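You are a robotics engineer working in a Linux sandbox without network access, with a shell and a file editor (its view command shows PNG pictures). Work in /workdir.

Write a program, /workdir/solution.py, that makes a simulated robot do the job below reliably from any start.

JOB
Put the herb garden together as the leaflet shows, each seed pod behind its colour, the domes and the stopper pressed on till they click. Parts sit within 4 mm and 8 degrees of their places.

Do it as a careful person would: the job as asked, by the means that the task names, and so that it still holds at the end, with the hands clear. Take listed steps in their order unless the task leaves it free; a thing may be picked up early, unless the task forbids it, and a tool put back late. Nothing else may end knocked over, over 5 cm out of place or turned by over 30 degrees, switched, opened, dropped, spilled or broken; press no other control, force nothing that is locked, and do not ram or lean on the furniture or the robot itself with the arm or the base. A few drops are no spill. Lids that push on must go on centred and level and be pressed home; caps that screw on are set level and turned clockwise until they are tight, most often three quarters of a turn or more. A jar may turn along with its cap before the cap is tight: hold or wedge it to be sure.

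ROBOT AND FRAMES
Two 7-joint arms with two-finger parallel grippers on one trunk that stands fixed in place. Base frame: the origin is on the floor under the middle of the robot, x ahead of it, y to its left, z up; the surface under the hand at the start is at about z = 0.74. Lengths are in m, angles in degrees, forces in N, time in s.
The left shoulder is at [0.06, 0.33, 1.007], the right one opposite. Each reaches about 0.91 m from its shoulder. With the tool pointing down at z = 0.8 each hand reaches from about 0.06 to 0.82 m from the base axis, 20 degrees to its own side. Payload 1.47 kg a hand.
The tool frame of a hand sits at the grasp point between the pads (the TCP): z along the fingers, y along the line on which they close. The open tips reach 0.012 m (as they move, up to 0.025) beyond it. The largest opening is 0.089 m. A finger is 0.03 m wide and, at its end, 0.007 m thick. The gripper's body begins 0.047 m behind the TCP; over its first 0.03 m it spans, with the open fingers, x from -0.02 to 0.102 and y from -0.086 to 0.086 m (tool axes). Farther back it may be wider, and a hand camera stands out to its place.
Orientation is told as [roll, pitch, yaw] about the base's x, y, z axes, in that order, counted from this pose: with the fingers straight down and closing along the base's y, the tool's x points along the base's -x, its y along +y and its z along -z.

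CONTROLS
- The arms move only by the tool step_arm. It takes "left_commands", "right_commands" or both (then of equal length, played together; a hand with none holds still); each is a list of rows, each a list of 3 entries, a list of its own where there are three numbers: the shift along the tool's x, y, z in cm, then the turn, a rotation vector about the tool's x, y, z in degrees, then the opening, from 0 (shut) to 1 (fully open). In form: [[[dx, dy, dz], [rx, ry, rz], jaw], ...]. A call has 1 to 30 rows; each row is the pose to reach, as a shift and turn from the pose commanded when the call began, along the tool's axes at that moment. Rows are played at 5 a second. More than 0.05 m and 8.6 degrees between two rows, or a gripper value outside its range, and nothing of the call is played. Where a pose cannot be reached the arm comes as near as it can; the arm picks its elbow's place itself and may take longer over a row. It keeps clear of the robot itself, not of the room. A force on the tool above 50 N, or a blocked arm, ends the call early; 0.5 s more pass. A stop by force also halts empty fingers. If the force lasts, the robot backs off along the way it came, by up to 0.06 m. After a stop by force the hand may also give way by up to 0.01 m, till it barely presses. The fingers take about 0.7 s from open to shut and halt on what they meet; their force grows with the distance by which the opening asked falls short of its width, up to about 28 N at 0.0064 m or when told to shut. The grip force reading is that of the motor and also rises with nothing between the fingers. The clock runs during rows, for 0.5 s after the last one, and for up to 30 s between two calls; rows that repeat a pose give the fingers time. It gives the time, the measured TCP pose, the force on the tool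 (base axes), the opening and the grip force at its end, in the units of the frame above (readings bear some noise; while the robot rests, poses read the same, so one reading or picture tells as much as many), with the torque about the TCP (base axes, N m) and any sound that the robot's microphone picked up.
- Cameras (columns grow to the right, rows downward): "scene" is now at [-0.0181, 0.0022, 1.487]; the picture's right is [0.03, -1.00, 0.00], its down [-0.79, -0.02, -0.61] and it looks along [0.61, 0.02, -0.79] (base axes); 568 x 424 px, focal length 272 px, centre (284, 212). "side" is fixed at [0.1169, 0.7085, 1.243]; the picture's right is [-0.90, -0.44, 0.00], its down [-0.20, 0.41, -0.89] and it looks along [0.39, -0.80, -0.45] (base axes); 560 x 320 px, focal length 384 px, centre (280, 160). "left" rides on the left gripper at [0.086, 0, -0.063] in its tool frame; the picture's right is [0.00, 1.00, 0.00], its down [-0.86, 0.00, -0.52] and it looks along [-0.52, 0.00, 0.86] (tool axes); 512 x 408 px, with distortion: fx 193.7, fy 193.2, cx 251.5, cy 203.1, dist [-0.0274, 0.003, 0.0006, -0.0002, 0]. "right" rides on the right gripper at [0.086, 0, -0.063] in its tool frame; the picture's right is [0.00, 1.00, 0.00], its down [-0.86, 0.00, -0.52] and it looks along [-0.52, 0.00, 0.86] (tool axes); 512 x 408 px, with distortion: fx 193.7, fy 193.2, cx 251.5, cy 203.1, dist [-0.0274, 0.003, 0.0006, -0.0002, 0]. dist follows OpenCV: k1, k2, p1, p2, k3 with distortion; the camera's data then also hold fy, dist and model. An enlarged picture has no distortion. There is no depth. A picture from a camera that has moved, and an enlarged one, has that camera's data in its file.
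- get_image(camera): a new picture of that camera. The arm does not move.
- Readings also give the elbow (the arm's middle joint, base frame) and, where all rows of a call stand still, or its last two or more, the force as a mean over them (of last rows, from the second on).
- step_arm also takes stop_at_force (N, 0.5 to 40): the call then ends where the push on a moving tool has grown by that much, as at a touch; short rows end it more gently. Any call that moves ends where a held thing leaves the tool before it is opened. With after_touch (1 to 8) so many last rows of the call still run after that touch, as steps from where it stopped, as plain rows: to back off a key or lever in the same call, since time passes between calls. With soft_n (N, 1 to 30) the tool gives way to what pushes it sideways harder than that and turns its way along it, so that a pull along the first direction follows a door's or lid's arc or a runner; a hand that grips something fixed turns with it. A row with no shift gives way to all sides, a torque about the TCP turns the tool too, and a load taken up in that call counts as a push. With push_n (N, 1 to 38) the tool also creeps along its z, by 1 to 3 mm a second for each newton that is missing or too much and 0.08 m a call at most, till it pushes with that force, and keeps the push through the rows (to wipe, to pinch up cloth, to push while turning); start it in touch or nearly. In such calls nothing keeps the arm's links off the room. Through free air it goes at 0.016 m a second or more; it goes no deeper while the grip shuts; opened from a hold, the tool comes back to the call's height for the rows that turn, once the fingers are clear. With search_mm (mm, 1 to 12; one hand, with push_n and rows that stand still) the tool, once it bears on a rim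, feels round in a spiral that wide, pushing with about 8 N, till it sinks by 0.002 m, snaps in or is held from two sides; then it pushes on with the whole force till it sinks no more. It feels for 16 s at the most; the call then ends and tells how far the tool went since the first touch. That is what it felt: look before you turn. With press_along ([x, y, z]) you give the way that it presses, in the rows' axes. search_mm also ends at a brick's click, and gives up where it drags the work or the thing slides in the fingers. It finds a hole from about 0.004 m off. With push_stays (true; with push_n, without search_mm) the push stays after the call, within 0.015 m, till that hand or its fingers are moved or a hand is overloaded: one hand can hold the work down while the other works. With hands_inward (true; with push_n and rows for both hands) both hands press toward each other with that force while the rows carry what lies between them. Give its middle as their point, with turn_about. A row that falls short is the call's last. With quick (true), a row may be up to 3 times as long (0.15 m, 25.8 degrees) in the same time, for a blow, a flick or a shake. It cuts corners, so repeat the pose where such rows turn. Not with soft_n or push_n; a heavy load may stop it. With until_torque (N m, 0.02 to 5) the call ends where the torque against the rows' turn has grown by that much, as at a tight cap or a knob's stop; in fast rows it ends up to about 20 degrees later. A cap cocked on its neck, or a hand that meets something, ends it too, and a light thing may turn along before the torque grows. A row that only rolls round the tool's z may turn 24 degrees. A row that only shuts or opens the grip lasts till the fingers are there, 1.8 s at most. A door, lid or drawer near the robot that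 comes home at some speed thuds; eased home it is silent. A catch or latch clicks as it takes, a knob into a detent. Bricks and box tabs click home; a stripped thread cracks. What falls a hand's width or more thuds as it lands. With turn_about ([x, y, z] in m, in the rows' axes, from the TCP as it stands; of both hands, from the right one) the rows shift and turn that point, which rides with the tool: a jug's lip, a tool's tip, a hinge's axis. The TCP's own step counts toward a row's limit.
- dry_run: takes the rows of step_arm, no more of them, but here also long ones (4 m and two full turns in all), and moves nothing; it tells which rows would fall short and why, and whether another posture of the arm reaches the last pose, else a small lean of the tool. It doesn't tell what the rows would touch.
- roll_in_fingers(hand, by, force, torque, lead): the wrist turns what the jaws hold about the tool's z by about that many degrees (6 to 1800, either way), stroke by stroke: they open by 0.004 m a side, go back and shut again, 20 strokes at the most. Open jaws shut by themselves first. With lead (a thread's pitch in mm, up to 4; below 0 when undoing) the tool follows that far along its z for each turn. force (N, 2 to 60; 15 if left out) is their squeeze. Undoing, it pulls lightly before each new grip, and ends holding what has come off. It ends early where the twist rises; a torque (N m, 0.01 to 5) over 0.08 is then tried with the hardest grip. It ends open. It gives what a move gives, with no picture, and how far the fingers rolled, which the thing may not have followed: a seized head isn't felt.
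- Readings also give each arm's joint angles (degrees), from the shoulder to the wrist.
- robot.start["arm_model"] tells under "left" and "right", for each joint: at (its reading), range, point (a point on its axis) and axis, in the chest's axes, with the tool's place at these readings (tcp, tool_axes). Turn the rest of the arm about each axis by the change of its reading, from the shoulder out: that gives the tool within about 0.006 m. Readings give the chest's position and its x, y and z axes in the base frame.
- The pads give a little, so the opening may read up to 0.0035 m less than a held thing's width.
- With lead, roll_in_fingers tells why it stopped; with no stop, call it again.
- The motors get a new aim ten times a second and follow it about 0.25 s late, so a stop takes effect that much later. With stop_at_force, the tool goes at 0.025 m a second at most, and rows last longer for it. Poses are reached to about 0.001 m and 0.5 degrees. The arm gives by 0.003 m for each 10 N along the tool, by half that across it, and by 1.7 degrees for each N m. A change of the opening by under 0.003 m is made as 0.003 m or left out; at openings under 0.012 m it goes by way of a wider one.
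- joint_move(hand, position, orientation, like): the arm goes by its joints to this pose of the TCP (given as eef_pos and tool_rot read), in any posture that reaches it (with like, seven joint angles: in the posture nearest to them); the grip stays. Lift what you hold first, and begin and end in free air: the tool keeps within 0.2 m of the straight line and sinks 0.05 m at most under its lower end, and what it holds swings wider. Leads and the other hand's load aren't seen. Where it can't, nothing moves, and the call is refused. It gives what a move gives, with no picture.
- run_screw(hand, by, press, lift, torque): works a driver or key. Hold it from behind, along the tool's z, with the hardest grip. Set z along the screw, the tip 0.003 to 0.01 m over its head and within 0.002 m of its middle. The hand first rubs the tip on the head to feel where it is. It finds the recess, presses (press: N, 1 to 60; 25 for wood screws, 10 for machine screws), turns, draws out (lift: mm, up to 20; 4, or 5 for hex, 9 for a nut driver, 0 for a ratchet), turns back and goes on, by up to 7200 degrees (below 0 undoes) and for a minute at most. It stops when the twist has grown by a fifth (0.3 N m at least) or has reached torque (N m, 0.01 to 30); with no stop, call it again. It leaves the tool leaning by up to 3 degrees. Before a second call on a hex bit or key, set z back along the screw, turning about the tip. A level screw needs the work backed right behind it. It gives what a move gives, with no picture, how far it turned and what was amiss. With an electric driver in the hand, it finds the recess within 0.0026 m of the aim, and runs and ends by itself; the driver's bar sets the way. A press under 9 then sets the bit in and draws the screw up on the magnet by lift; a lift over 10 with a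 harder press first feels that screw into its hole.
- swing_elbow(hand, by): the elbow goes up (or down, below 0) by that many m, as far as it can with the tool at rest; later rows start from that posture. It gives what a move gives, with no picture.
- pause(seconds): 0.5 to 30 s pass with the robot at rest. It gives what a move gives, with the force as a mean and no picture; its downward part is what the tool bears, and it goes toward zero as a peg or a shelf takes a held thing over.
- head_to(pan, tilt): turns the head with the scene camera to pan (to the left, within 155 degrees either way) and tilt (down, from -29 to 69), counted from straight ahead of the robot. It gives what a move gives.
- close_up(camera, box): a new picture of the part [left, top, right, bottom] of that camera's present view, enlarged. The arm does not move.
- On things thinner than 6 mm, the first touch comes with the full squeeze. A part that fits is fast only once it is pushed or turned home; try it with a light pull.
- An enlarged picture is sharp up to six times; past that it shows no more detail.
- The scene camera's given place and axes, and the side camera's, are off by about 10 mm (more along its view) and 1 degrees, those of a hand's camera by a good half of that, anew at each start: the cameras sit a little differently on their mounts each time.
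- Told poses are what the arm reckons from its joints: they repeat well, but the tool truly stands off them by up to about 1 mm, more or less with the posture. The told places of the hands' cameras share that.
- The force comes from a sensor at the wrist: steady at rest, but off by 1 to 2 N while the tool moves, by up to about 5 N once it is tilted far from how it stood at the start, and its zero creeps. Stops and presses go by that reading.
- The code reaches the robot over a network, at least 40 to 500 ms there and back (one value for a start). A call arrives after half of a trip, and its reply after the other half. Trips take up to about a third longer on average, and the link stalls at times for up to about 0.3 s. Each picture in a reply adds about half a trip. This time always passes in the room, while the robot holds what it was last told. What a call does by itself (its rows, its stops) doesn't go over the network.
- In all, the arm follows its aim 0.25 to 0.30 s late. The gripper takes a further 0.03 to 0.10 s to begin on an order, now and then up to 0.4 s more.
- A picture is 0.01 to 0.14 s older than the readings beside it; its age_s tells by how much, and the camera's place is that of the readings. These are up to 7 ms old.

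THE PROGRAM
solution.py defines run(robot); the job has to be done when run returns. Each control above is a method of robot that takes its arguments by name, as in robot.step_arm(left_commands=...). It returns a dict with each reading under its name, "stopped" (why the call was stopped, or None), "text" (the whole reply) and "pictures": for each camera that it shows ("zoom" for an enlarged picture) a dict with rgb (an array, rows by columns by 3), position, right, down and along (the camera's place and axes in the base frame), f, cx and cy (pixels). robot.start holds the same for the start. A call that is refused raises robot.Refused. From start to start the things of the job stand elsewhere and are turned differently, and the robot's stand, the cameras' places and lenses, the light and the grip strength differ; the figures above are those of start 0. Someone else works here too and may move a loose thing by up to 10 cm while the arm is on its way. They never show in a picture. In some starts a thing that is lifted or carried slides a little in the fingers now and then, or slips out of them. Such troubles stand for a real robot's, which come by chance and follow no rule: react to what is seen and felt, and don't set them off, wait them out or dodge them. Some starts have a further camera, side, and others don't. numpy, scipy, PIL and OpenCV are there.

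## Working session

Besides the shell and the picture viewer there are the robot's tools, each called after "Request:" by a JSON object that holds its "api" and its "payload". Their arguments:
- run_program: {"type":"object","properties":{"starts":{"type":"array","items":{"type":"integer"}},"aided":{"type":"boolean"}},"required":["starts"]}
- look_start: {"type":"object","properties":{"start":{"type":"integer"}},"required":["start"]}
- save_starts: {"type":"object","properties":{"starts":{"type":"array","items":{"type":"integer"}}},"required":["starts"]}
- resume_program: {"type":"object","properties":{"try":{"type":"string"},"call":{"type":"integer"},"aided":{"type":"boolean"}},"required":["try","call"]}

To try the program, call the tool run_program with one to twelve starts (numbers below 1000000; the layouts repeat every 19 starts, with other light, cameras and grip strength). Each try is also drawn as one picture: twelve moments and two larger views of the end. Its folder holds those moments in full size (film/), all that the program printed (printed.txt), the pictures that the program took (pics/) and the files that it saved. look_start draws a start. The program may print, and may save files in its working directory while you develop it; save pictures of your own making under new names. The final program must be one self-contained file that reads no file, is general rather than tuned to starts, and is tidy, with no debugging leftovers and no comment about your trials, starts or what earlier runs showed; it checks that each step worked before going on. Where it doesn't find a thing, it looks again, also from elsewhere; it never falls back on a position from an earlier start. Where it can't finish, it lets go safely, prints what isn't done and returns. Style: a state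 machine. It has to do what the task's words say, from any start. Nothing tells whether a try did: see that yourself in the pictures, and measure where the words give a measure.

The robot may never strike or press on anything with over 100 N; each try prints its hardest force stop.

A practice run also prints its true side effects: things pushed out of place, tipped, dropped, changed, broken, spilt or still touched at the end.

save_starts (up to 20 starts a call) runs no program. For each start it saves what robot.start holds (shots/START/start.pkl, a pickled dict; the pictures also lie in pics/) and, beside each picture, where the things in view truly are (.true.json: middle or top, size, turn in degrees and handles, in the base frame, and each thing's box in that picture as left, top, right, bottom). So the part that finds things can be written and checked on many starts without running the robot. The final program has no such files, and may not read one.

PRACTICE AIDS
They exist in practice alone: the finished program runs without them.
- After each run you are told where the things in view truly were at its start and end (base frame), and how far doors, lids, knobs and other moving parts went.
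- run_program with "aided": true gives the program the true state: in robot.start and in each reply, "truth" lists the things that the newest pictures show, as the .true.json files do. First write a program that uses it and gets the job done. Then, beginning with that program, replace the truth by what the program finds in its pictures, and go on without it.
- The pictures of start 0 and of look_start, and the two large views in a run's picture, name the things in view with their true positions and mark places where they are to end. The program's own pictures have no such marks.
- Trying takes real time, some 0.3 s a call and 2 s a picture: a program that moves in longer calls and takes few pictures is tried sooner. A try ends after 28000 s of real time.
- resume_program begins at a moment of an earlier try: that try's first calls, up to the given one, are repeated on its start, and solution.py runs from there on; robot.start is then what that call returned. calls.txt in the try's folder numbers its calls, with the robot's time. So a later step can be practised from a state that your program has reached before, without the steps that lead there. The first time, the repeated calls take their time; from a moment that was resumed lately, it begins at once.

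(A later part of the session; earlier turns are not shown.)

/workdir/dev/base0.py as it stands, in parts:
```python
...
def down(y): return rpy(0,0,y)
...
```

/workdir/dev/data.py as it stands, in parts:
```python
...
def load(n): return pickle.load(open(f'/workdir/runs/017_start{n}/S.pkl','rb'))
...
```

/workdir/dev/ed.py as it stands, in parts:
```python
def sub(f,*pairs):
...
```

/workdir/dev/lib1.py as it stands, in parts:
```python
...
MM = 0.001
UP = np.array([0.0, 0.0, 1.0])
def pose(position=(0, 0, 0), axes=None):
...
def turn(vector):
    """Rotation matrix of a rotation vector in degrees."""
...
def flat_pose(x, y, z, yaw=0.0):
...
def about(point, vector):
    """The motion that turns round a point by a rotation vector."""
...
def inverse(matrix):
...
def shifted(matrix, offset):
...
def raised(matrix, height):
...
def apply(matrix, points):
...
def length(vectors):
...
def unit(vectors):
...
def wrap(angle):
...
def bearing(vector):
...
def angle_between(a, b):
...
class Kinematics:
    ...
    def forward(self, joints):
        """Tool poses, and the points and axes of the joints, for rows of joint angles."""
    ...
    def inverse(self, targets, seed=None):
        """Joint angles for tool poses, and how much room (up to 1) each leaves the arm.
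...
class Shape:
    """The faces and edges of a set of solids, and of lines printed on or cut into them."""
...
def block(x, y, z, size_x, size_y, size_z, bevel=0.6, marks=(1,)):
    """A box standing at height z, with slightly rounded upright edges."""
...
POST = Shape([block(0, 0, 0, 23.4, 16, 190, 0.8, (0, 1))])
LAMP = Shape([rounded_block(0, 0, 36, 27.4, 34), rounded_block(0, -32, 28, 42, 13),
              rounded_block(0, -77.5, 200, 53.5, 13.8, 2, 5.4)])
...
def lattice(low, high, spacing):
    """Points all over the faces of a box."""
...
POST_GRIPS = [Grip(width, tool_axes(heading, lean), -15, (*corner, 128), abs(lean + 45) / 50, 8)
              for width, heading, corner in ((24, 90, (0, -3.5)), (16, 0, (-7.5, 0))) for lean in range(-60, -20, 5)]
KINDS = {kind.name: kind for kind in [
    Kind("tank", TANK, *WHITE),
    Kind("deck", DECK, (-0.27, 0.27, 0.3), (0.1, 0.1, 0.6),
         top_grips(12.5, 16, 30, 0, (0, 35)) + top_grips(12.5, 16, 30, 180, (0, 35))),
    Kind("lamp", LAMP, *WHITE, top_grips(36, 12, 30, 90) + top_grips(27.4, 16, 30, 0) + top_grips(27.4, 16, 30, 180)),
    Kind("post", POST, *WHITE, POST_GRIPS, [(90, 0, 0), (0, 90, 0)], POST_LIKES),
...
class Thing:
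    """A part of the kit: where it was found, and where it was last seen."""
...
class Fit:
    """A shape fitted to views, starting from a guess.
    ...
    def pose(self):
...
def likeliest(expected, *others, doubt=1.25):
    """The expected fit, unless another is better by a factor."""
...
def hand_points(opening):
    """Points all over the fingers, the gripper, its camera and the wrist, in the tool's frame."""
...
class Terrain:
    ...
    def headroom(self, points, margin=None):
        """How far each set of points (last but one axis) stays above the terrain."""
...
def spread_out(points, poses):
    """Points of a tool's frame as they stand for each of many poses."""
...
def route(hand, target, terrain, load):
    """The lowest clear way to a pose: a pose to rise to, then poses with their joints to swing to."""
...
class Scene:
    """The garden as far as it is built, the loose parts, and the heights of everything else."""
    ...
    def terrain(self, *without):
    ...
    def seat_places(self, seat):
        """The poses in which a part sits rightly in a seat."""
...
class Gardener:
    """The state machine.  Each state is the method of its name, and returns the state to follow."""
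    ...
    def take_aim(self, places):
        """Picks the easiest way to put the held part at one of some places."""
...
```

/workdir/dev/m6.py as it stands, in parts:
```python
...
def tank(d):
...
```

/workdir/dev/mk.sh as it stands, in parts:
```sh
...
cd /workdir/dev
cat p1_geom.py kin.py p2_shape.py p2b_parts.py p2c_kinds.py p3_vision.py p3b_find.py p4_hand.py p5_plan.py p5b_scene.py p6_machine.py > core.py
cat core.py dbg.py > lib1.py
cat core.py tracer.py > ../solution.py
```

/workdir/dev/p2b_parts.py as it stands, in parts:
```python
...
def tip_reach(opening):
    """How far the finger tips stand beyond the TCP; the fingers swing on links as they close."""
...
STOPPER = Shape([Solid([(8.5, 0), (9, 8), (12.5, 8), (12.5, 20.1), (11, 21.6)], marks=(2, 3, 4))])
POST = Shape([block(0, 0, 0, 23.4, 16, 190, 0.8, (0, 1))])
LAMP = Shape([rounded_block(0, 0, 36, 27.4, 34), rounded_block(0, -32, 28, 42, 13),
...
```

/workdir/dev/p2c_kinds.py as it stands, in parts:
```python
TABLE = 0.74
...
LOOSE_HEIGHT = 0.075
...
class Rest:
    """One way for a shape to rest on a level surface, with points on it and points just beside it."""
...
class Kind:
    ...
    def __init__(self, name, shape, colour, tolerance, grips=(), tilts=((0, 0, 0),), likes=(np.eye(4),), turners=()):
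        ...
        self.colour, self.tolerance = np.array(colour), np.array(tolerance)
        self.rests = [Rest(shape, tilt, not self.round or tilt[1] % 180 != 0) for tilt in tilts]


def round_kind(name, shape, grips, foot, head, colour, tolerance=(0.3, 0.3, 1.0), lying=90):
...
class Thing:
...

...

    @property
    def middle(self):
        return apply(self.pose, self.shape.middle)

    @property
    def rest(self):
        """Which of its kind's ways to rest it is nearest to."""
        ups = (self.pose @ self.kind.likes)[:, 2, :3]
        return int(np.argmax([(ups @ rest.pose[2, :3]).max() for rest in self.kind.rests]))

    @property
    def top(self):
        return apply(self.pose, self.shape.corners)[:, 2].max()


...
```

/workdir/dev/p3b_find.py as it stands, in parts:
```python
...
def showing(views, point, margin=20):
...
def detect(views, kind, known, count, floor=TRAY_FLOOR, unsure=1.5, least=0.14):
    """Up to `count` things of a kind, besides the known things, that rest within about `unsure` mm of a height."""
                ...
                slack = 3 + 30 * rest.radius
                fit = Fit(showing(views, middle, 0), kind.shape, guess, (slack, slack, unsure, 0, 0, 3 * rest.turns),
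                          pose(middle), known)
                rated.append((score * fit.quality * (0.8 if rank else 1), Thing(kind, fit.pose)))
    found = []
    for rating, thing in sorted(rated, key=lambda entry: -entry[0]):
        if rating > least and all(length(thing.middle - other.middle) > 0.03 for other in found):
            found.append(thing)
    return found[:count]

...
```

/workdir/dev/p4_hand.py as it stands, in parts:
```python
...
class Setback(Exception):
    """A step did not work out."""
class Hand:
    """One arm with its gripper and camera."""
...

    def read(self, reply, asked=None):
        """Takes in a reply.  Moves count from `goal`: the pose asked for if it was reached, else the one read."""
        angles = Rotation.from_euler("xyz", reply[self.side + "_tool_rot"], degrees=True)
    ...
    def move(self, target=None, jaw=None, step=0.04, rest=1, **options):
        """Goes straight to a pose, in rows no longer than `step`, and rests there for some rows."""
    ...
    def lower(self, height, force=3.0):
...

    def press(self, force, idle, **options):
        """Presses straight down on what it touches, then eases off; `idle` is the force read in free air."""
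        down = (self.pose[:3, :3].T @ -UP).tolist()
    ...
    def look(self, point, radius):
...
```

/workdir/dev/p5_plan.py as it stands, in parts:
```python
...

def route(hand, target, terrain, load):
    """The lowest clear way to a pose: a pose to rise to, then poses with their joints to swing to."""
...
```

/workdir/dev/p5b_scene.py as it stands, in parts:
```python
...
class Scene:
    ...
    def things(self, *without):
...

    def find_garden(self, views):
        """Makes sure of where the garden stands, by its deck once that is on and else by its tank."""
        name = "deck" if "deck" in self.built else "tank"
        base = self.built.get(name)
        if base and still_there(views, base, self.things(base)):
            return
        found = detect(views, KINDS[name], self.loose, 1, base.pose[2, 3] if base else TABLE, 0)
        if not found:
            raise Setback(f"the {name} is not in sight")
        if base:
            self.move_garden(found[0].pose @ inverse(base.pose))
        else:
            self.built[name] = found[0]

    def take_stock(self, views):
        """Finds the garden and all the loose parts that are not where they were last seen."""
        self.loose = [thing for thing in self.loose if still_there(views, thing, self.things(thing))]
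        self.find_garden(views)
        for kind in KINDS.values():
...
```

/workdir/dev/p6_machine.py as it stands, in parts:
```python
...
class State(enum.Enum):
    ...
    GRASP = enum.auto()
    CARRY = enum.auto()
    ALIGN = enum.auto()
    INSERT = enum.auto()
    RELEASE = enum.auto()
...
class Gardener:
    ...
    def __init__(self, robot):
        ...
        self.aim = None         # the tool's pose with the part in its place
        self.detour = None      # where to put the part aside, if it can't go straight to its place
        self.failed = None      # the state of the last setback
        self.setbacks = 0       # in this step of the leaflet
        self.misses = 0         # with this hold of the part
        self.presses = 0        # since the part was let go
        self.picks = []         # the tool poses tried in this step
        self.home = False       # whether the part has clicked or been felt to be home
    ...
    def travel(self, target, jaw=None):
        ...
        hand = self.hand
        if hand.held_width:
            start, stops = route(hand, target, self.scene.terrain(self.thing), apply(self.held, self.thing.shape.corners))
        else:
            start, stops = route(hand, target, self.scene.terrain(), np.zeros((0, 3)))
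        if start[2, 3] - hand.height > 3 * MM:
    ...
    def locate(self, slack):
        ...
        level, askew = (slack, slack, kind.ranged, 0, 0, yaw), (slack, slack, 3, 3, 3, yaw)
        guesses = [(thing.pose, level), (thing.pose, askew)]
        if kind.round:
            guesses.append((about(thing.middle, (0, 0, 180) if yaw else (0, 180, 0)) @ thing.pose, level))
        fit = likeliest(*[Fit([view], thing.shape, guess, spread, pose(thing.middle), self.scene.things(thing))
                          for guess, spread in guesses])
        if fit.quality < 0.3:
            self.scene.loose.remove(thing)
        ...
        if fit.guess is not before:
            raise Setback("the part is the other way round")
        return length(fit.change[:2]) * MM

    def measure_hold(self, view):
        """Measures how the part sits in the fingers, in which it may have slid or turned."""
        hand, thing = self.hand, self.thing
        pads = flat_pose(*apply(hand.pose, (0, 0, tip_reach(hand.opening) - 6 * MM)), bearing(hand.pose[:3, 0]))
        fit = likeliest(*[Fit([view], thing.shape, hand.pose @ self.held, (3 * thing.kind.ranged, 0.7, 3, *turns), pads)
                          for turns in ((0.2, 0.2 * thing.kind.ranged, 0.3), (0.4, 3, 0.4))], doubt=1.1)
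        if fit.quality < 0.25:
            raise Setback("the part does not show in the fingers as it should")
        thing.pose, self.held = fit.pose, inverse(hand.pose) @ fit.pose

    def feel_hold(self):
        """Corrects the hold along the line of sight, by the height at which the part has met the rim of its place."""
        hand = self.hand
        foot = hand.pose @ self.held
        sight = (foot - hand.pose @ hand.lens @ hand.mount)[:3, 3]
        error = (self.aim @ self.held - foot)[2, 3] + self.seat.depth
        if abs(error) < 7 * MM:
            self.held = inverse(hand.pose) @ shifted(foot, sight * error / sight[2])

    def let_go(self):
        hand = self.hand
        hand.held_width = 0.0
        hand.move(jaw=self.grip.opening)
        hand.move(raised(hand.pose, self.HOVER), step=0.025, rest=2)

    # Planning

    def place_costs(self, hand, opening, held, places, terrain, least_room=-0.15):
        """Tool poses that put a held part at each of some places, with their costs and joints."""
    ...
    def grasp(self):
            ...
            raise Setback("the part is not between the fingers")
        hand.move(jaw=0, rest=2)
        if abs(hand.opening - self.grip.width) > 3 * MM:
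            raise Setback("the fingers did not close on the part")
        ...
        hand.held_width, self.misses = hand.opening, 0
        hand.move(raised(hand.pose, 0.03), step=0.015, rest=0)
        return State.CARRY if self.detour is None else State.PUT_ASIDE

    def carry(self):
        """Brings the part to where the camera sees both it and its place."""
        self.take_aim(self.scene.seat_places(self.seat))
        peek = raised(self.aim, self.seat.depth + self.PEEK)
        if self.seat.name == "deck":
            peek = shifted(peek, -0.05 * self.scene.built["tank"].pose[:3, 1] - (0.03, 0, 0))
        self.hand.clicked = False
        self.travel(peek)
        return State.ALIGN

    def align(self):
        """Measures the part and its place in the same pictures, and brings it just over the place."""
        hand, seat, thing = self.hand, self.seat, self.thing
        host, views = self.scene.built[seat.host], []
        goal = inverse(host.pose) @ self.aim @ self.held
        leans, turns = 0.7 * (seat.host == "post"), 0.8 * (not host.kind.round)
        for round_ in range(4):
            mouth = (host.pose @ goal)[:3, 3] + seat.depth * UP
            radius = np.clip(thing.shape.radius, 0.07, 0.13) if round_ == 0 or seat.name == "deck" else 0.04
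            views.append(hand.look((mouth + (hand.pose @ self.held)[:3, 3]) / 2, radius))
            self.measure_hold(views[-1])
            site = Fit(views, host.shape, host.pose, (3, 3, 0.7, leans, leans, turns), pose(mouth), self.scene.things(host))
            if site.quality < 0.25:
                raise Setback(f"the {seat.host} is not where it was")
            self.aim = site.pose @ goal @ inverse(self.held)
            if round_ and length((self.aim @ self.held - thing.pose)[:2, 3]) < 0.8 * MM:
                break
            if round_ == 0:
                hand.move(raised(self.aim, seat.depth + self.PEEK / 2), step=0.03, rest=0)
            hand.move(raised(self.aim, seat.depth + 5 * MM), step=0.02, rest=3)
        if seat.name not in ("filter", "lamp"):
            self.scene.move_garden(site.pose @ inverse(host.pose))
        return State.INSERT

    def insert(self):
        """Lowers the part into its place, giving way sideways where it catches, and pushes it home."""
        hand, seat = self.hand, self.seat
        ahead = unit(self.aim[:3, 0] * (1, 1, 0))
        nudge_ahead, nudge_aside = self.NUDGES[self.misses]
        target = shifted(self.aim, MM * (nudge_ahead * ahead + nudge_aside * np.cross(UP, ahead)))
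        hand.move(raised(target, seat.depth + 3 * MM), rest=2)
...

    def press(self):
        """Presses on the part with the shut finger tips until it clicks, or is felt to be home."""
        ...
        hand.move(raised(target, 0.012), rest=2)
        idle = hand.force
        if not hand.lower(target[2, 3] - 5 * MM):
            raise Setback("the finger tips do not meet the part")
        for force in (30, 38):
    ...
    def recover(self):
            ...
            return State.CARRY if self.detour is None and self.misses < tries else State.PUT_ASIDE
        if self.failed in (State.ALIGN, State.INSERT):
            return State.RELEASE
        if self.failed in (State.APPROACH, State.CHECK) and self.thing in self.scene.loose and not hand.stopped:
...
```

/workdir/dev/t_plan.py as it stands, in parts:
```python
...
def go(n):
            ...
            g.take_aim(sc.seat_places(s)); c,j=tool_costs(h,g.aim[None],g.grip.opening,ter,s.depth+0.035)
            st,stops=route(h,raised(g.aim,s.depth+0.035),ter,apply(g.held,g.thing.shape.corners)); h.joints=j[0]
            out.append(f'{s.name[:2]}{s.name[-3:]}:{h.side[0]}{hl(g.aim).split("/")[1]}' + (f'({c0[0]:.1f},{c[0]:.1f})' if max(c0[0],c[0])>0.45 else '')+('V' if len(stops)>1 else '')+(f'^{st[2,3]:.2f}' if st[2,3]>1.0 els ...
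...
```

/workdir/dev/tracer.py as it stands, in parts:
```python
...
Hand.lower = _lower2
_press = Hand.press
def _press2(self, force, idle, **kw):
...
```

```bash
cd /workdir/dev; cat > t_route.py <<'E'
from rp import *
class Rb: start=pickle.load(open('/workdir/shots/0/start.pkl','rb'))
def scene(R,n):
    s=R.t['scenes'][max(k for k in R.t['scenes'] if k<=n)]; g=Gardener(Rb); sc=g.scene
    sc.built={k:Thing(KINDS[a],T) for k,(a,T) in s['built'].items()}; sc.loose=[Thing(KINDS[a],T) for a,T in s['loose']]
    sc.fixtures=np.kron(s['fixtures'],np.ones((4,4),np.float32)); sc.floors=s['floors']; sc.extent=s['extent']; return g
def check(g,start,stops,thing):
    h=g.hand; ter=g.scene.terrain(thing); S=thing.shape
    dense=apply(g.held,lattice(S.corners.min(0),S.corners.max(0),0.008)); js=[h.arm.inverse([start],h.joints)[0][0]]+[j for _,j in stops]
    print('start z %.3f'%start[2,3],[ (p[:3,3].round(3),j.round()) for p,j in stops])
    for a,b in zip(js,js[1:]):
        T=h.arm.forward(np.linspace(a,b,100))[0]
        print(' load',(ter.headroom(spread_out(dense,T),4)[::5]*1000).round(),'\n hand',(ter.headroom(spread_out(hand_points(h.opening),T),4)[::5]*1000).round())
if __name__=='__main__':
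    R=Run('026_start32'); g=scene(R,443); h=g.hand=g.hands[1]; f=[f for f in R.t['fits'] if f['n']==443][0]; T=R.t['views'][443]['T']
    g.thing=[t for t in g.scene.loose if t.kind.name=='post'][0]; g.held=inverse(T)@f['pose']; g.seat=g.scene.seats[-2]; g.grip=POST_GRIPS[0]
    h.pose=raised(T,0.005); h.joints=h.arm.inverse([h.pose],np.array([67,36,-4,84,-53,99,-52.]))[0][0]; h.opening=0.024
    pl=g.thing.origin@g.thing.kind.likes; g.take_aim(pl); print(g.aim.round(2))
    check(g,*route(h,raised(g.aim,0.025),g.scene.terrain(g.thing),apply(g.held,POST.corners)),g.thing)
    R=Run('026_start27'); g=scene(R,512); h=g.hand=g.hands[1]; f=[f for f in R.t['fits'] if f['n']==512][0]; T=R.t['views'][512]['T']
    g.thing=g.scene.loose[0]; g.held=inverse(T)@f['pose']; g.seat=g.scene.seats[-1]; g.grip=KINDS['lamp'].grips[0]
    h.pose=raised(T,0.03); h.joints=h.arm.inverse([h.pose])[0][0]; h.opening=0.027; g.take_aim(g.scene.seat_places(g.seat))
    check(g,*route(h,raised(g.aim,0.062),g.scene.terrain(g.thing),apply(g.held,LAMP.corners)),g.thing)
E
python t_route.py
```

```text
[[ 0.93  0.05  0.37  0.5 ]
 [ 0.05 -1.    0.02 -0.48]
 [ 0.37 -0.   -0.93  0.79]
 [ 0.    0.    0.    1.  ]]
start z 1.000 [(array([0.47, 0.03, 0.94]), array([ 46.,   6.,  -1., 119., -22.,  40.,  58.])), (array([ 0.5 , -0.48,  0.92]), array([-20.,  -9.,  -1., 142.,  18.,  28., -38.]))]
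 load [65. 53. 43. 34. 49. 64. 65. 66. 67. 68. 65. 67. 69. 71. 73. 74. 62. 66. 70. 65.] 
 hand [171. 156. 144. 134. 127. 119. 115. 110. 106. 102. 101. 105. 103. 102.  99.  97.  98.  98. 100. 105.]
 load [ 68.  42.  37.  34.  36.  36.  39.  72.  75. 133. 132. 131. 131. 127. 114. 114. 114.  97.  97.  97.] 
 hand [107. 100.  75.  62.  59.  54.  88.  87. 127. 155. 159. 158. 157. 138. 137. 136. 136. 118. 123. 151.]
start z 0.936 [(array([ 0.56, -0.07,  1.04]), array([28., 17.,  0., 84.,  0., 79., 36.]))]
 load [155. 160. 165. 170. 175. 180. 185. 190. 195. 200. 205. 210. 215. 220.   5.  11.  16.  21.  26.  31.] 
 hand [170. 175. 180. 185. 190. 195. 200. 205. 211. 216. 221. 226. 231. 236. 241. 246. 227.  85.  42.  47.]
```

```bash
cd /workdir; cat > solution.py <<'E'
def run(robot):
    s=robot.start
    print({k:v for k,v in s.items() if k.startswith('right') or k in('stopped','time_s')})
    print(s.get('text','')[:600])
    r=robot.get_image(camera='right'); r=robot.get_image(camera='scene')
    for t in r.get('truth',[]):
        if 'tank' in t['name'] or 'post' in t['name']: print(t)
E
```

```text
(no output)
```

Request:
{"api": "resume_program", "payload": {"try": "026_start32", "call": 453, "aided": true}}

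```text
start 32: the program ran to its end; ended at 877 s after 2 calls; force stops 0; side effects: garden post is still touched; picture: runs/027_start32/film.png
truly, at the start (base frame, m): herb garden tank middle [0.523, -0.053, 0.775], turned 35.0 degrees; filter cartridge middle [0.648, 0.331, 0.77], turned -89.0 degrees; grow deck middle [0.537, 0.197, 0.76], turned 1.0 degrees; net basket middle [0.421, 0.329, 0.766], turned -89.0 degrees; basil seed pod middle [0.401, -0.403, 0.772], turned -88.0 degrees; net basket middle [0.497, 0.329, 0.766], turned -89.0 degrees; chive seed pod middle [0.396, -0.278, 0.772], turned -88.0 degrees; net basket middle [0.573, 0.33, 0.766], turned -89.0 degrees; thyme seed pod middle [0.398, -0.34, 0.772], turned -88.0 degrees; lamp post middle [0.526, -0.48, 0.752], turned -88.0 degrees; grow lamp middle [0.552, -0.388, 0.761], turned -178.0 degrees; sprouting dome middle [0.64, -0.265, 0.761], turned -88.0 degrees; sprouting dome middle [0.563, -0.268, 0.761], turned -88.0 degrees; sprouting dome middle [0.473, -0.272, 0.761], turned -88.0 degrees; filler stopper middle [0.472, -0.428, 0.755], turned -88.0 degrees; brown parts tray middle [0.521, -0.368, 0.747], turned -88.0 degrees
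truly, at the end (base frame, m): herb garden tank middle [0.503, -0.018, 0.775], turned 30.0 degrees; filter cartridge middle [0.467, -0.03, 0.773], turned -150.0 degrees; grow deck middle [0.51, -0.029, 0.818], turned 30.0 degrees; net basket middle [0.58, 0.0, 0.804], turned -139.0 degrees; basil seed pod middle [0.449, -0.074, 0.814], turned -77.0 degrees; net basket middle [0.515, -0.037, 0.804], turned -132.0 degrees; chive seed pod middle [0.515, -0.038, 0.814], turned -41.0 degrees; net basket middle [0.45, -0.074, 0.804], turned -157.0 degrees; thyme seed pod middle [0.58, 0.001, 0.814], turned -62.0 degrees; lamp post middle [0.506, 0.032, 0.922], turned -87.0 degrees; grow lamp middle [0.552, -0.388, 0.761], turned -178.0 degrees; sprouting dome middle [0.58, 0.0, 0.834], turned -78.0 degrees; sprouting dome middle [0.45, -0.074, 0.834], turned -84.0 degrees; sprouting dome middle [0.515, -0.037, 0.834], turned -70.0 degrees; filler stopper middle [0.592, 0.053, 0.817], turned -89.0 degrees; brown parts tray middle [0.537, 0.252, 0.747], turned -89.0 degrees
{'stopped': None, 'time_s': 875.3, 'right_eef_pos': [0.472, 0.0311, 0.9442], 'right_tool_rot': [0.1, 21.6, -177.2], 'right_force': [-1.5, -0.4, -0.7], 'right_moment': [0.07, -0.19, 0.01], 'right_grip_width': 0.0241, 'right_grip_force': 28.2, 'right_joint angles': [49.3, 6.2, -4.0, 119.0, -21.8, 40.7, 57.4], 'right_elbow': [0.1172, -0.2689, 1.2929]}
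time_s: 875.3
left_eef_pos: [0.3499, 0.4501, 1.1002]
left_tool_rot: [0.2, 0.0, 180.0]
left_force: [-0.1, -0.3, -0.8]
left_moment: [0.05, -0.02, -0.01]
left_grip_width: 0.054
left_grip_force: 0.0
left_joint angles: [-21.9, -31.4, -0.5, 123.9, -0.1, 87.6, -22.4]
left_elbow: [-0.04, 0.2902, 1.285]
right_eef_pos: [0.472, 0.0311, 0.9442]
right_tool_rot: [0.1, 21.6, -177.2]
right_force: [-1.5, -0.4, -0.7]
right_moment: [0.07, -0.19, 0.01]
right_grip_width: 0.0241
right_grip_force: 28.2
right_joint angles: [49.3, 6.2, -4.0, 119.0, -21.8, 40.7, 57.4]
right_elbow: [0.1172, -0.2689, 1.2929]
chest positi
{'name': 'herb garden tank', 'centre': [0.503, -0.018, 0.775], 'size': [0.27, 0.147, 0.07], 'yaw': 30.0, 'tilt': 0, 'foot_top_z': [0.74, 0.81]}
{'name': 'lamp post', 'centre': [0.506, 0.032, 0.922], 'size': [0.024, 0.016, 0.19], 'yaw': -87.0, 'tilt': 96, 'foot_top_z': [0.903, 0.94]}
```

```bash
cat /workdir/solution.py
```

```text
def run(robot):
    s=robot.start
    print({k:v for k,v in s.items() if k.startswith('right') or k in('stopped','time_s')})
    print(s.get('text','')[:600])
    r=robot.get_image(camera='right'); r=robot.get_image(camera='scene')
    for t in r.get('truth',[]):
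        if 'tank' in t['name'] or 'post' in t['name']: print(t)
```

Request:
{"api": "resume_program", "payload": {"try": "026_start32", "call": 452, "aided": true}}

```text
start 32: the program ran to its end; ended at 872 s after 2 calls; force stops 0; side effects: garden post is still touched; picture: runs/028_start32/film.png
truly, at the start (base frame, m): herb garden tank middle [0.523, -0.053, 0.775], turned 35.0 degrees; filter cartridge middle [0.648, 0.331, 0.77], turned -89.0 degrees; grow deck middle [0.537, 0.197, 0.76], turned 1.0 degrees; net basket middle [0.421, 0.329, 0.766], turned -89.0 degrees; basil seed pod middle [0.401, -0.403, 0.772], turned -88.0 degrees; net basket middle [0.497, 0.329, 0.766], turned -89.0 degrees; chive seed pod middle [0.396, -0.278, 0.772], turned -88.0 degrees; net basket middle [0.573, 0.33, 0.766], turned -89.0 degrees; thyme seed pod middle [0.398, -0.34, 0.772], turned -88.0 degrees; lamp post middle [0.526, -0.48, 0.752], turned -88.0 degrees; grow lamp middle [0.552, -0.388, 0.761], turned -178.0 degrees; sprouting dome middle [0.64, -0.265, 0.761], turned -88.0 degrees; sprouting dome middle [0.563, -0.268, 0.761], turned -88.0 degrees; sprouting dome middle [0.473, -0.272, 0.761], turned -88.0 degrees; filler stopper middle [0.472, -0.428, 0.755], turned -88.0 degrees; brown parts tray middle [0.521, -0.368, 0.747], turned -88.0 degrees
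truly, at the end (base frame, m): herb garden tank middle [0.509, -0.023, 0.804], turned 36.0 degrees; filter cartridge middle [0.474, -0.038, 0.804], turned -144.0 degrees; grow deck middle [0.522, -0.042, 0.842], turned 36.0 degrees; net basket middle [0.586, -0.004, 0.825], turned -129.0 degrees; basil seed pod middle [0.465, -0.093, 0.836], turned -52.0 degrees; net basket middle [0.525, -0.048, 0.826], turned -130.0 degrees; chive seed pod middle [0.526, -0.05, 0.836], turned -44.0 degrees; net basket middle [0.464, -0.091, 0.827], turned -144.0 degrees; thyme seed pod middle [0.587, -0.006, 0.835], turned -52.0 degrees; lamp post middle [0.486, 0.011, 0.94], turned 36.0 degrees; grow lamp middle [0.552, -0.388, 0.761], turned -178.0 degrees; sprouting dome middle [0.59, -0.01, 0.855], turned -67.0 degrees; sprouting dome middle [0.469, -0.097, 0.856], turned -72.0 degrees; sprouting dome middle [0.529, -0.054, 0.855], turned -68.0 degrees; filler stopper middle [0.595, 0.048, 0.847], turned -83.0 degrees; brown parts tray middle [0.537, 0.252, 0.747], turned -89.0 degrees
{'stopped': None, 'time_s': 870.7, 'right_eef_pos': [0.4723, 0.031, 0.9711], 'right_tool_rot': [-3.0, -68.4, -51.6], 'right_force': [-3.6, -2.1, -9.4], 'right_moment': [0.47, -0.03, 0.66], 'right_grip_width': 0.0241, 'right_grip_force': 28.2, 'right_joint angles': [67.1, 37.2, -4.2, 82.6, -54.5, 100.7, -53.0], 'right_elbow': [0.1492, -0.1299, 1.2089], "right joints allow a turn about the tool's z of": [290.0, -120.0]}
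time_s: 870.7
left_eef_pos: [0.3501, 0.4502, 1.1]
left_tool_rot: [0.2, 0.0, 180.0]
left_force: [0.1, -0.2, -0.7]
left_moment: [0.04, 0.0, -0.01]
left_grip_width: 0.0543
left_grip_force: 0.0
left_joint angles: [-22.0, -31.4, -0.5, 123.8, -0.1, 87.6, -22.4]
left_elbow: [-0.04, 0.2902, 1.285]
right_eef_pos: [0.4723, 0.031, 0.9711]
right_tool_rot: [-3.0, -68.4, -51.6]
right_force: [-3.6, -2.1, -9.4]
right_moment: [0.47, -0.03, 0.66]
right_grip_width: 0.0241
right_grip_force: 28.2
right_joint angles: [67.1, 37.2, -4.2, 82.6, -54.5, 100.7, -53.0]
right_elbow: [0.1492, -0.1299, 1.2089]
right joints a
{'name': 'herb garden tank', 'centre': [0.509, -0.023, 0.804], 'size': [0.27, 0.147, 0.07], 'yaw': 36.0, 'tilt': 14, 'foot_top_z': [0.751, 0.857]}
{'name': 'lamp post', 'centre': [0.486, 0.011, 0.94], 'size': [0.024, 0.016, 0.19], 'yaw': 36.0, 'tilt': 6, 'foot_top_z': [0.845, 1.036]}
```

```bash
cd /workdir/dev
python - <<'E'
from ed import sub
sub('p2b_parts.py','POST = Shape([block(0, 0, 0, 23.4, 16, 190, 0.8, (0, 1))])','POST = Shape([block(0, 0, 0.8, 23.4, 16, 188.4, 0.8, (0, 1))])     # its edges are rounded')
sub('p2c_kinds.py',
'''        self.rests = [Rest(shape, tilt, not self.round or tilt[1] % 180 != 0) for tilt in tilts]
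''','''        self.rests = [Rest(shape, tilt, not self.round or tilt[1] % 180 != 0) for tilt in tilts]
        self.box = lattice(shape.corners.min(0), shape.corners.max(0), 12 * MM)
''',
'''    @property
    def top(self):
''','''    @property
    def twin(self):
        """The pose that is most easily mistaken for its own: on its other side, end for end or upside down."""
        turns = self.kind.rests[self.rest].turns
        vector = (0, 0, 90) if self.shape is POST else 180 * self.pose[2, :3] if turns else (0, 180, 0)
        twin = self.pose @ about(self.shape.middle * UP, vector)
        own, other = (apply(place, self.shape.corners)[:, 2].min() for place in (self.pose, twin))
        return raised(twin, own - other)

    @property
    def top(self):
''')
sub('p3b_find.py',
'''                fit = Fit(showing(views, middle, 0), kind.shape, guess, (slack, slack, unsure, 0, 0, 3 * rest.turns),
                          pose(middle), known)
                rated.append((score * fit.quality * (0.8 if rank else 1), Thing(kind, fit.pose)))
    found = []
    for rating, thing in sorted(rated, key=lambda entry: -entry[0]):
        if rating > least and all(length(thing.middle - other.middle) > 0.03 for other in found):
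''','''                spread = (slack, slack, unsure * kind.ranged, 0, 0, 3 * rest.turns)
                fit = Fit(showing(views, middle, 0), kind.shape, guess, spread, pose(middle), known)
                if score * fit.quality > least:
                    rated.append((score * fit.quality * (0.7 if rank else 1), Thing(kind, fit.pose)))
    found = []
    for _, thing in sorted(rated, key=lambda entry: -entry[0]):
        if all(length(thing.middle - other.middle) > 0.03 for other in found):
''')
sub('p4_hand.py',
'''    def press(self, force, idle, **options):
''','''    def lift(self, height, idle):
        """Lifts what it holds and tells whether that came free; if more hangs on it, sets it down again."""
        start = self.pose
        self.move(raised(start, height), step=0.01, rest=3)
        free = self.force[2] > idle[2] - 3
        if not free:
            self.move(start, step=4 * MM)
        return free

    def press(self, force, idle, **options):
''')
s=open('p5_plan.py').read()
s=s[:s.index('def route(')]+'''def ladder(hand, tool, points, seed=None):
    """A tool pose raised ever higher over the loose parts, as far as the arm reaches, each with its joints."""
    lifts = TABLE + LOOSE_HEIGHT - apply(tool, points)[:, 2].min() + np.arange(0, 0.34, 0.02)
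    poses = [raised(tool, max(0, lift)) for lift in lifts]
    return [(place, joints) for place, joints, room in zip(poses, *hand.arm.inverse(poses, seed)) if room > -0.3]


def route(hand, target, terrain, load):
    """A low and clear way to a pose: a pose to rise to, then poses with their joints to swing to."""
    points = np.concatenate([hand_points(round(hand.opening, 3)), load])
    halfway = (hand.pose[:3, 3] + target[:3, 3]) / 2
    inward = 0.12 * unit((hand.arm.shoulder - halfway) * (1, 1, 0))
    first = ladder(hand, hand.pose, points, hand.joints) or [(hand.pose, hand.joints)]
    last = ladder(hand, target, points)
    ways = [[first, last]] + [[first, ladder(hand, pose(place, target[:3, :3]), points), last]
                              for place in (hand.pose[:3, 3], halfway + inward)]
    best, most = None, 2 * MM
    for level, way in sorted(itertools.product(range(17), range(3)), key=lambda pair: pair[0] + 4 * pair[1]):
        if all(ways[way]) and most < 0.028:
            stops = [rungs[min(level, len(rungs) - 1)] for rungs in ways[way]]
            path = np.concatenate([np.linspace(a[1], b[1], 50) for a, b in zip(stops, stops[1:])])
            headroom = terrain.headroom(spread_out(points, hand.arm.forward(path)[0]), 16).min()
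            if headroom > most + 2 * MM:
                best, most = stops, headroom
    if best is None:
        raise Setback(f"there is no clear way for the {hand.side} hand")
    return best[0][0], best[1:]


'''
open('p5_plan.py','w').write(s)
s=open('p5b_scene.py').read()
a=s.index('    def find_garden'); b=s.index('    def take_stock')
s=s[:a]+'''    def find_garden(self, views):
        """Finds where the garden stands, by its deck once that is on and else by its tank."""
        kind = KINDS["deck" if "deck" in self.built else "tank"]
        base = self.built.get(kind.name)
        guesses = [base.pose] if base else []
        for thing in detect(views, kind, self.loose, 1, base.pose[2, 3] if base else TABLE, 0):
            guesses += [thing.pose, thing.twin]
        fits = [Fit(showing(views, guess[:3, 3], 0), kind.shape, guess, (2, 2, 0, 0, 0, 1), guess, self.things(base))
                for guess in guesses]
        if not any(fit.quality > 0.25 for fit in fits):
            raise Setback(f"the {kind.name} is not in sight")
        fit = likeliest(*fits, doubt=1.15 if base else 1)
        if base is None:
            self.built[kind.name] = Thing(kind, fit.pose)
        elif fit.guess is not base.pose:
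            self.move_garden(fit.pose @ inverse(base.pose))

'''+s[b:]
open('p5b_scene.py','w').write(s)

sub('p6_machine.py',
'''    CARRY = enum.auto()
''','''    CARRY = enum.auto()
    FEEL = enum.auto()
''',
'''        if hand.held_width:
            start, stops = route(hand, target, self.scene.terrain(self.thing), apply(self.held, self.thing.shape.corners))
        else:
''','''        if hand.held_width:
            start, stops = route(hand, target, self.scene.terrain(self.thing), apply(self.held, self.thing.kind.box))
        else:
''',
'''        guesses = [(thing.pose, level), (thing.pose, askew)]
        if kind.round:
            guesses.append((about(thing.middle, (0, 0, 180) if yaw else (0, 180, 0)) @ thing.pose, level))
        fit = likeliest(*[Fit([view], thing.shape, guess, spread, pose(thing.middle), self.scene.things(thing))
                          for guess, spread in guesses])
''','''        fit = likeliest(*[Fit([view], thing.shape, guess, spread, pose(thing.middle), self.scene.things(thing))
                          for guess, spread in ((thing.pose, level), (thing.pose, askew), (thing.twin, level))])
''',
'''raise Setback("the part is the other way round")''','''raise Setback("the part rests another way than it seemed")''',
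'''        self.misses = 0         # with this hold of the part
''','''        self.misses = 0         # with this hold of the part
        self.short = 0.0        # how far above its place the part was let go
''')
s=open('p6_machine.py').read()
a=s.index('    def measure_hold'); b=s.index('    def let_go')
s=s[:a]+'''    def measure_hold(self, view):
        """Measures how the part sits in the fingers, in which it may have slid or turned."""
        hand, thing, ranged = self.hand, self.thing, self.thing.kind.ranged
        fit = likeliest(*[Fit([view], thing.shape, hand.pose @ self.held, (3 * ranged, 0.7, 3, *turns), hand.pads)
                          for turns in ((0.2, 0.2 * ranged, 0.3), (0.4, 3, 0.4))], doubt=1.1)
        if fit.quality < 0.25:
            raise Setback("the part does not show in the fingers as it should")
        thing.pose, self.held = fit.pose, inverse(hand.pose) @ fit.pose

    def take_sight(self, views, close):
        """Measures the part and its place in one more picture and aims anew; tells how far off the part is."""
        hand, seat, thing = self.hand, self.seat, self.thing
        host = self.scene.built[seat.host]
        place = self.aim @ self.held
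        mouth = place[:3, 3] + seat.depth * UP
        radius = 0.04 if close and seat.name != "deck" else np.clip(thing.shape.radius, 0.07, 0.13)
        views.append(hand.look((mouth + (hand.pose @ self.held)[:3, 3]) / 2, radius))
        self.measure_hold(views[-1])
        leans, turns = 0.7 * (seat.host == "post"), 0.8 * (not host.kind.round)
        site = Fit(views, host.shape, host.pose, (3, 3, 0.7 * thing.kind.ranged, leans, leans, turns), pose(mouth),
                   self.scene.things(host))
        if site.quality < 0.25:
            raise Setback(f"the {seat.host} is not where it was")
        self.site = site.pose
        self.aim = site.pose @ self.fitting @ inverse(self.held)
        return length((self.aim @ self.held - thing.pose)[:2, 3])

'''+s[b:]
a=s.index('    def carry'); b=s.index('    def press')
s=s[:a]+'''    def carry(self):
        """Brings the part to where the camera sees both it and its place."""
        seat = self.seat
        self.take_aim(self.scene.seat_places(seat))
        self.fitting = inverse(self.scene.built[seat.host].pose) @ self.aim @ self.held
        peek = raised(self.aim, seat.depth + self.PEEK)
        if seat.name == "deck":
            peek = shifted(peek, -0.05 * self.scene.built["tank"].pose[:3, 1] - (0.03, 0, 0))
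        self.hand.clicked = False
        self.travel(peek)
        return State.ALIGN if seat.kind.ranged else State.FEEL

    def feel(self):
        """Touches the rim of the place with the part's foot, which tells how far from the camera that is."""
        hand, depth = self.hand, self.seat.depth
        for _ in range(3):
            self.take_sight([], False)
            rim = shifted(self.aim, 8 * MM * self.aim[:3, 1] + depth * UP)
            hand.move(raised(rim, 0.02), step=0.02, rest=2)
            if not hand.lower(rim[2, 3] - 0.015):
                hand.move(raised(rim, self.PEEK), step=0.02)
                raise Setback("the part does not meet the rim of its place")
            place, seen, pads = self.aim @ self.held, hand.pose @ self.held, hand.pads[:3, 3]
            sight, error = (seen - hand.pose @ hand.lens @ hand.mount)[:3, 3], rim[2, 3] - hand.height
            foot = seen[:3, 3] + sight * error / sight[2]
            pitch = turn(np.degrees(np.cross(unit(seen[:3, 3] - pads), unit(foot - pads))))
            self.held = inverse(hand.pose) @ pose(foot, pitch @ seen[:3, :3])
            self.aim = place @ inverse(self.held)
            hand.move(raised(hand.pose, 0.015), rest=0)
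            hand.move(raised(self.aim, depth + 0.02), rest=3)
            if abs(error) < 3 * MM:
                return State.ALIGN
        raise Setback("the part's foot is not where it shows")

    def align(self):
        """Brings the part just over its place, measuring both in the same pictures."""
        hand, seat, views = self.hand, self.seat, []
        self.take_sight(views, False)
        hand.move(raised(self.aim, seat.depth + self.PEEK / 2), step=0.03, rest=0)
        for _ in range(3):
            hand.move(raised(self.aim, seat.depth + 5 * MM), step=0.02, rest=3)
            if self.take_sight(views, True) < 0.8 * MM:
                break
        if seat.name not in ("filter", "lamp"):
            self.scene.move_garden(self.site @ inverse(self.scene.built[seat.host].pose))
        return State.INSERT

    def insert(self):
        """Lowers the part into its place, giving way sideways where it catches, and pushes it home.

        A loose fit that catches when it is more than half way in is left to slide the rest.
        """
        hand, seat = self.hand, self.seat
        ahead = unit(self.aim[:3, 0] * (1, 1, 0))
        nudge_ahead, nudge_aside = self.NUDGES[self.misses]
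        target = shifted(self.aim, MM * (nudge_ahead * ahead + nudge_aside * np.cross(UP, ahead)))
        hand.move(raised(target, seat.depth + 3 * MM), rest=2)
        idle, bottom, before = hand.force, target[2, 3], np.inf
        seated = bottom + seat.grab + 3.5 * MM
        while seated < hand.height < before - 1.5 * MM:
            if not hand.lower(bottom - 7 * MM):
                raise Setback("the part meets nothing in its place")
            before = hand.height
            if hand.height > seated or seat.name == "deck":
                hand.press(5, idle, soft_n=1.5)
        if hand.height > (seated if seat.force else bottom + seat.depth / 2):
            if hand.lift(bottom + seat.depth + 0.01 - hand.height, idle):
                raise Setback("the part does not go in")
        elif seat.force and not hand.clicked:
            hand.press(seat.force, idle)
        self.aim[:2, 3] = hand.pose[:2, 3]
        return State.RELEASE

    def release(self):
        self.thing.pose, self.short = self.aim @ self.held, max(0, self.hand.height - self.aim[2, 3])
        self.let_go()
        self.presses, self.home = 0, self.hand.clicked or not self.seat.force
        return State.CHECK

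    def check(self):
        """Makes sure that the part sits in its place; one that sits askew and has not clicked is taken again."""
        thing, seat, scene = self.thing, self.seat, self.scene
        view = self.hand.look(thing.middle, max(0.05, 1.25 * thing.shape.radius))
        turns, rise = 1.0 * (not thing.kind.round), min(10, 0.5 * self.short / MM)
        fit = likeliest(*[Fit([view], thing.shape, thing.pose, spread, pose(thing.pose[:3, 3]), scene.things(thing))
                          for spread in ((1.5, 1.5, 1 + rise, 1.5, 1.5, turns), (4, 4, 5 + rise, 7, 7, 3 * turns))])
        drift = (fit.pose - thing.pose)[:3, 3]
        askew = length(drift) > (8 if self.presses else 4) * MM or angle_between(fit.pose[:3, 2], UP) > seat.slant
        if fit.quality < 0.25 and not self.hand.clicked:
            scene.loose.remove(thing)
            raise Setback("the part is not in its place")
        if askew and not self.hand.clicked:
            thing.pose = fit.pose
            raise Setback("the part sits askew")
        if seat.force and fit.quality > 0.25 and not askew:
            thing.pose = shifted(thing.pose, drift * (1, 1, 0))
            scene.move_garden(pose((thing.pose - scene.built["tank"].pose @ seat.pose)[:3, 3]))
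        if not self.home:
            if self.presses < 3:
                return State.PRESS
            self.doubts.append(seat.name)
        scene.loose.remove(thing)
        scene.built[seat.name], thing.pose = thing, scene.built["tank"].pose @ seat.pose
        self.setbacks, self.picks = 0, []
        return State.CHOOSE

'''+s[b:]
open('p6_machine.py','w').write(s)
sub('p6_machine.py',
'''        hand.move(jaw=0, rest=2)
        if abs(hand.opening''','''        idle = hand.force
        hand.move(jaw=0, rest=2)
        if abs(hand.opening''',
'''        hand.move(raised(hand.pose, 0.03), step=0.015, rest=0)
        return State.CARRY if''','''        if not hand.lift(0.02, idle):
            hand.held_width = 0.0
            raise Setback("the part is stuck fast")
        return State.CARRY if''',
'''        self.detour = None      #''','''        self.fitting = None     # the part's place in the frame of the part that it goes into
        self.site = None        # the pose of that other part, as last measured
        self.detour = None      #''',
'''        if self.failed in (State.ALIGN, State.INSERT):
            return State.RELEASE''','''        if self.failed in (State.FEEL, State.ALIGN, State.INSERT):
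            return State.RELEASE''')
sub('p4_hand.py',
'''    def read(self, reply, asked=None):
''','''    @property
    def pads(self):
        """A level frame between the ends of the fingers, with x toward the camera's side."""
        return flat_pose(*apply(self.pose, (0, 0, tip_reach(self.opening) - 6 * MM)), bearing(self.pose[:3, 0]))

    def read(self, reply, asked=None):
''')
sub('t_plan.py','g.thing.shape.corners','g.thing.kind.box')
sub('t_route.py','POST.corners','KINDS["post"].box','LAMP.corners','KINDS["lamp"].box')
sub('tracer.py','''_press = Hand.press''','''_lift = Hand.lift
def _lift2(self, height, idle):
    r = _lift(self, height, idle); print(f'    {_T["n"]} {_T["state"]:8s} lift {r} dF{self.force - idle}'); return r
Hand.lift = _lift2
_press = Hand.press''')
E
./mk.sh; python t_route.py; ls /tmp/fix*.npy | wc -l; python t_plan.py 1 5 6 8 11 12 13 14 15 16 17 18
```

```text
[[ 0.93  0.05  0.37  0.5 ]
 [ 0.05 -1.    0.02 -0.48]
 [ 0.37 -0.   -0.93  0.79]
 [ 0.    0.    0.    1.  ]]
start z 1.079 [(array([ 0.5 , -0.48,  1.  ]), array([-21., -16.,  -1., 134.,  13.,  42., -33.]))]
 load [145. 105.  74.  58.  47.  43.  64.  62. 130. 129. 129. 132. 137. 144. 152. 156. 154. 164. 163. 170.] 
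 hand [250. 226. 194. 162. 152. 149. 144. 130. 132. 135. 173. 179. 213. 202. 198. 199. 200. 188. 194. 228.]
start z 1.016 [(array([ 0.56, -0.07,  1.04]), array([28., 17.,  0., 84.,  0., 79., 36.]))]
 load [235. 236. 237. 238. 239. 240. 242. 243. 244. 245. 246. 247. 248. 249.  30.  31.  32.  33.  34.  35.] 
 hand [250. 252. 253. 254. 255. 256. 257. 258. 259. 260. 261. 262. 263. 264. 265. 266. 244.  97.  50.  51.]
12
1 fiter:l0 deeck:l0 baket:l0 chket:l0 thket:l0 bapod:l0 chpod:l0 thpod:l0 baome:l0 chome:l0 thome:l-10 stper:l10 poost:l-45(0.6,0.0) laamp:r-20^1.00 13.9s
5 fiter:l0 deeck:l0 baket:l0 chket:l0 thket:l0 bapod:r0 chpod:r0 thpod:r0 baome:r0 chome:r0 thome:r0 stper:r0 poost:r-45(0.6,0.1) laamp:r10 13.9s
6 fiter:l0 deeck:l0 baket:l0 chket:l-10 thket:r-10 bapod:r0 chpod:r10 thpod:r-10 baome:r0 chome:r0 thome:r0 stper:r-10 poost:r-45(1.7,0.2) laamp:r0^1.01 13.7s
8 fiter:l0 deeck:l-10 baket:l-10 chket:l0 thket:l0 bapod:r10 chpod:r-10 thpod:r0 baome:r10^1.01 chome:r0 thome:r0 stper:r0 poost:r-60(0.5,0.4) laamp:r0^1.01 12.9s
11 fiter:l0 deeck:l0(0.0,1.5) baket:l0 chket:l0 thket:l-10 bapod:r0 chpod:r0 thpod:r0 baome:r0 chome:r0 thome:r0 stper:r0 poost:r-45(0.6,0.1) laamp:r0^1.04 13.3s
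12 fiter:l0V deeck:l0 baket:l0 chket:l0 thket:l0 bapod:l10 chpod:l0 thpod:l0 baome:l0 chome:r0 thome:r0 stper:r10 poost:r-55(0.5,0.3) laamp:r0 13.6s
13 fiter:l0 deeck:l0 baket:l0 chket:l0 thket:l0 bapod:r0 chpod:r10 thpod:r0 baome:r0 chome:r0 thome:r-10 stper:r0 poost:r-60(1.0,0.0)V laamp:r0 12.7s
14 fiter:l10^1.04 deeck:l-10 baket:l-20 chket:l0 thket:l0 bapod:l20 chpod:l10 thpod:r0 baome:l20 chome:r-20 thome:r0 stper:r0 poost:r-45(0.1,1.0) laamp:r20^1.02 13.1s
15 fiter:l0V deeck:l0 baket:l0 chket:l10 thket:l-20 bapod:r0 chpod:r0 thpod:r-10 baome:r0 chome:r0 thome:r-10 stper:r20^1.02 poost:r-45 laamp:r10 14.1s
16 fiter:l0 deeck:l0 baket:l0 chket:l0 thket:l0 bapod:l10 chpod:l0 thpod:l0 baome:l0 chome:r0 thome:r0 stper:r0 poost:r-55(0.5,0.2) laamp:r0^1.01 15.0s
17 fiter:l0 deeck:l0 baket:l0 chket:l0 thket:l0 bapod:l10 chpod:l0 thpod:l0 baome:l0 chome:r0 thome:r-10 stper:r20 poost:r-45(0.7,0.1) laamp:r-20 13.8s
18 fiter:l0V deeck:l0 baket:l0 chket:l0 thket:l0 bapod:l10 chpod:l0 thpod:l0 baome:l0 chome:r0 thome:r0 stper:r10 poost:r-45(0.7,0.1) laamp:r10 13.1s
```

```bash
cd /workdir/dev; cat > t_garden.py <<'E'
from rp import *
import os,lib1
seen=set()
for d in sorted(glob.glob('/workdir/runs/02[1-6]_start*'),reverse=True):
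    n=int(d.split('start')[1])
    if n in seen or not os.path.exists(d+'/trace.pkl'): continue
    R=Run(d.split('/')[-1]); ns=[k for k in R.ns if R.t['views'][k]['state']=='survey'][:4]
    if len(ns)<4: continue
    seen.add(n); views=[R.view(k) for k in ns]; sc=Scene(); Q=[]
    old=lib1.likeliest
    def lk(*f,**k): Q.extend(round(x.quality,2) for x in f); return old(*f,**k)
    lib1.likeliest=lk; sc.find_garden(views); lib1.likeliest=old
    T=sc.built['tank']; tr=[t for v in views for t in v.truth if 'tank' in t['name']][0]
    print(n,Q,'err',(T.middle-tr['centre'])*1000,'yaw %.1f'%wrap(bearing(T.pose[:3,0])-tr['yaw']))
R=Run('026_start20')
for f in R.fits('approach','POST')[:6:2]:
    th=Thing(KINDS['post'],f['guess']); print([round(R.refit(f,guess=g).quality,2) for g in (th.pose,th.twin)])
for name in ('026_start14','026_start31','026_start34'):
  R=Run(name)
  for st in ('approach','grasp'):
    f=R.fits(st,'POST')[0]; th=Thing(KINDS['post'],f['guess']); print(name,[round(R.refit(f,guess=g).quality,2) for g in (th.pose,th.twin)])
E
python t_garden.py
```

```text
34 [0.51, 0.43] err [ 0.71 -0.64  0.  ] yaw -0.0
32 [0.49, 0.41] err [ 1.32 -0.46  0.  ] yaw -0.1
31 [0.57, 0.45] err [-1.09  0.88  0.  ] yaw -0.4
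30 [0.43, 0.54] err [0.56 0.76 0.  ] yaw -0.0
27 [0.48, 0.38] err [-0.09  0.77  0.  ] yaw -0.4
25 [0.57, 0.45] err [ 0.02 -1.87  0.  ] yaw 0.0
20 [0.48, 0.39] err [ 1.7 -1.5  0. ] yaw 0.6
14 [0.57, 0.43] err [-0.02 -0.26  0.  ] yaw 0.1
7 [0.55, 0.42] err [0.69 0.07 0.  ] yaw -0.1
3 [0.33, 0.31] err [329.5 102.7   0. ] yaw 91.0Traceback (most recent call last):
  File "/workdir/dev/t_garden.py", line 12, in <module>
    lib1.likeliest=lk; sc.find_garden(views); lib1.likeliest=old
                       ~~~~~~~~~~~~~~^^^^^^^
  File "/workdir/dev/lib1.py", line 1141, in find_garden
    raise Setback(f"the {kind.name} is not in sight")
lib1.Setback: the tank is not in sight
```

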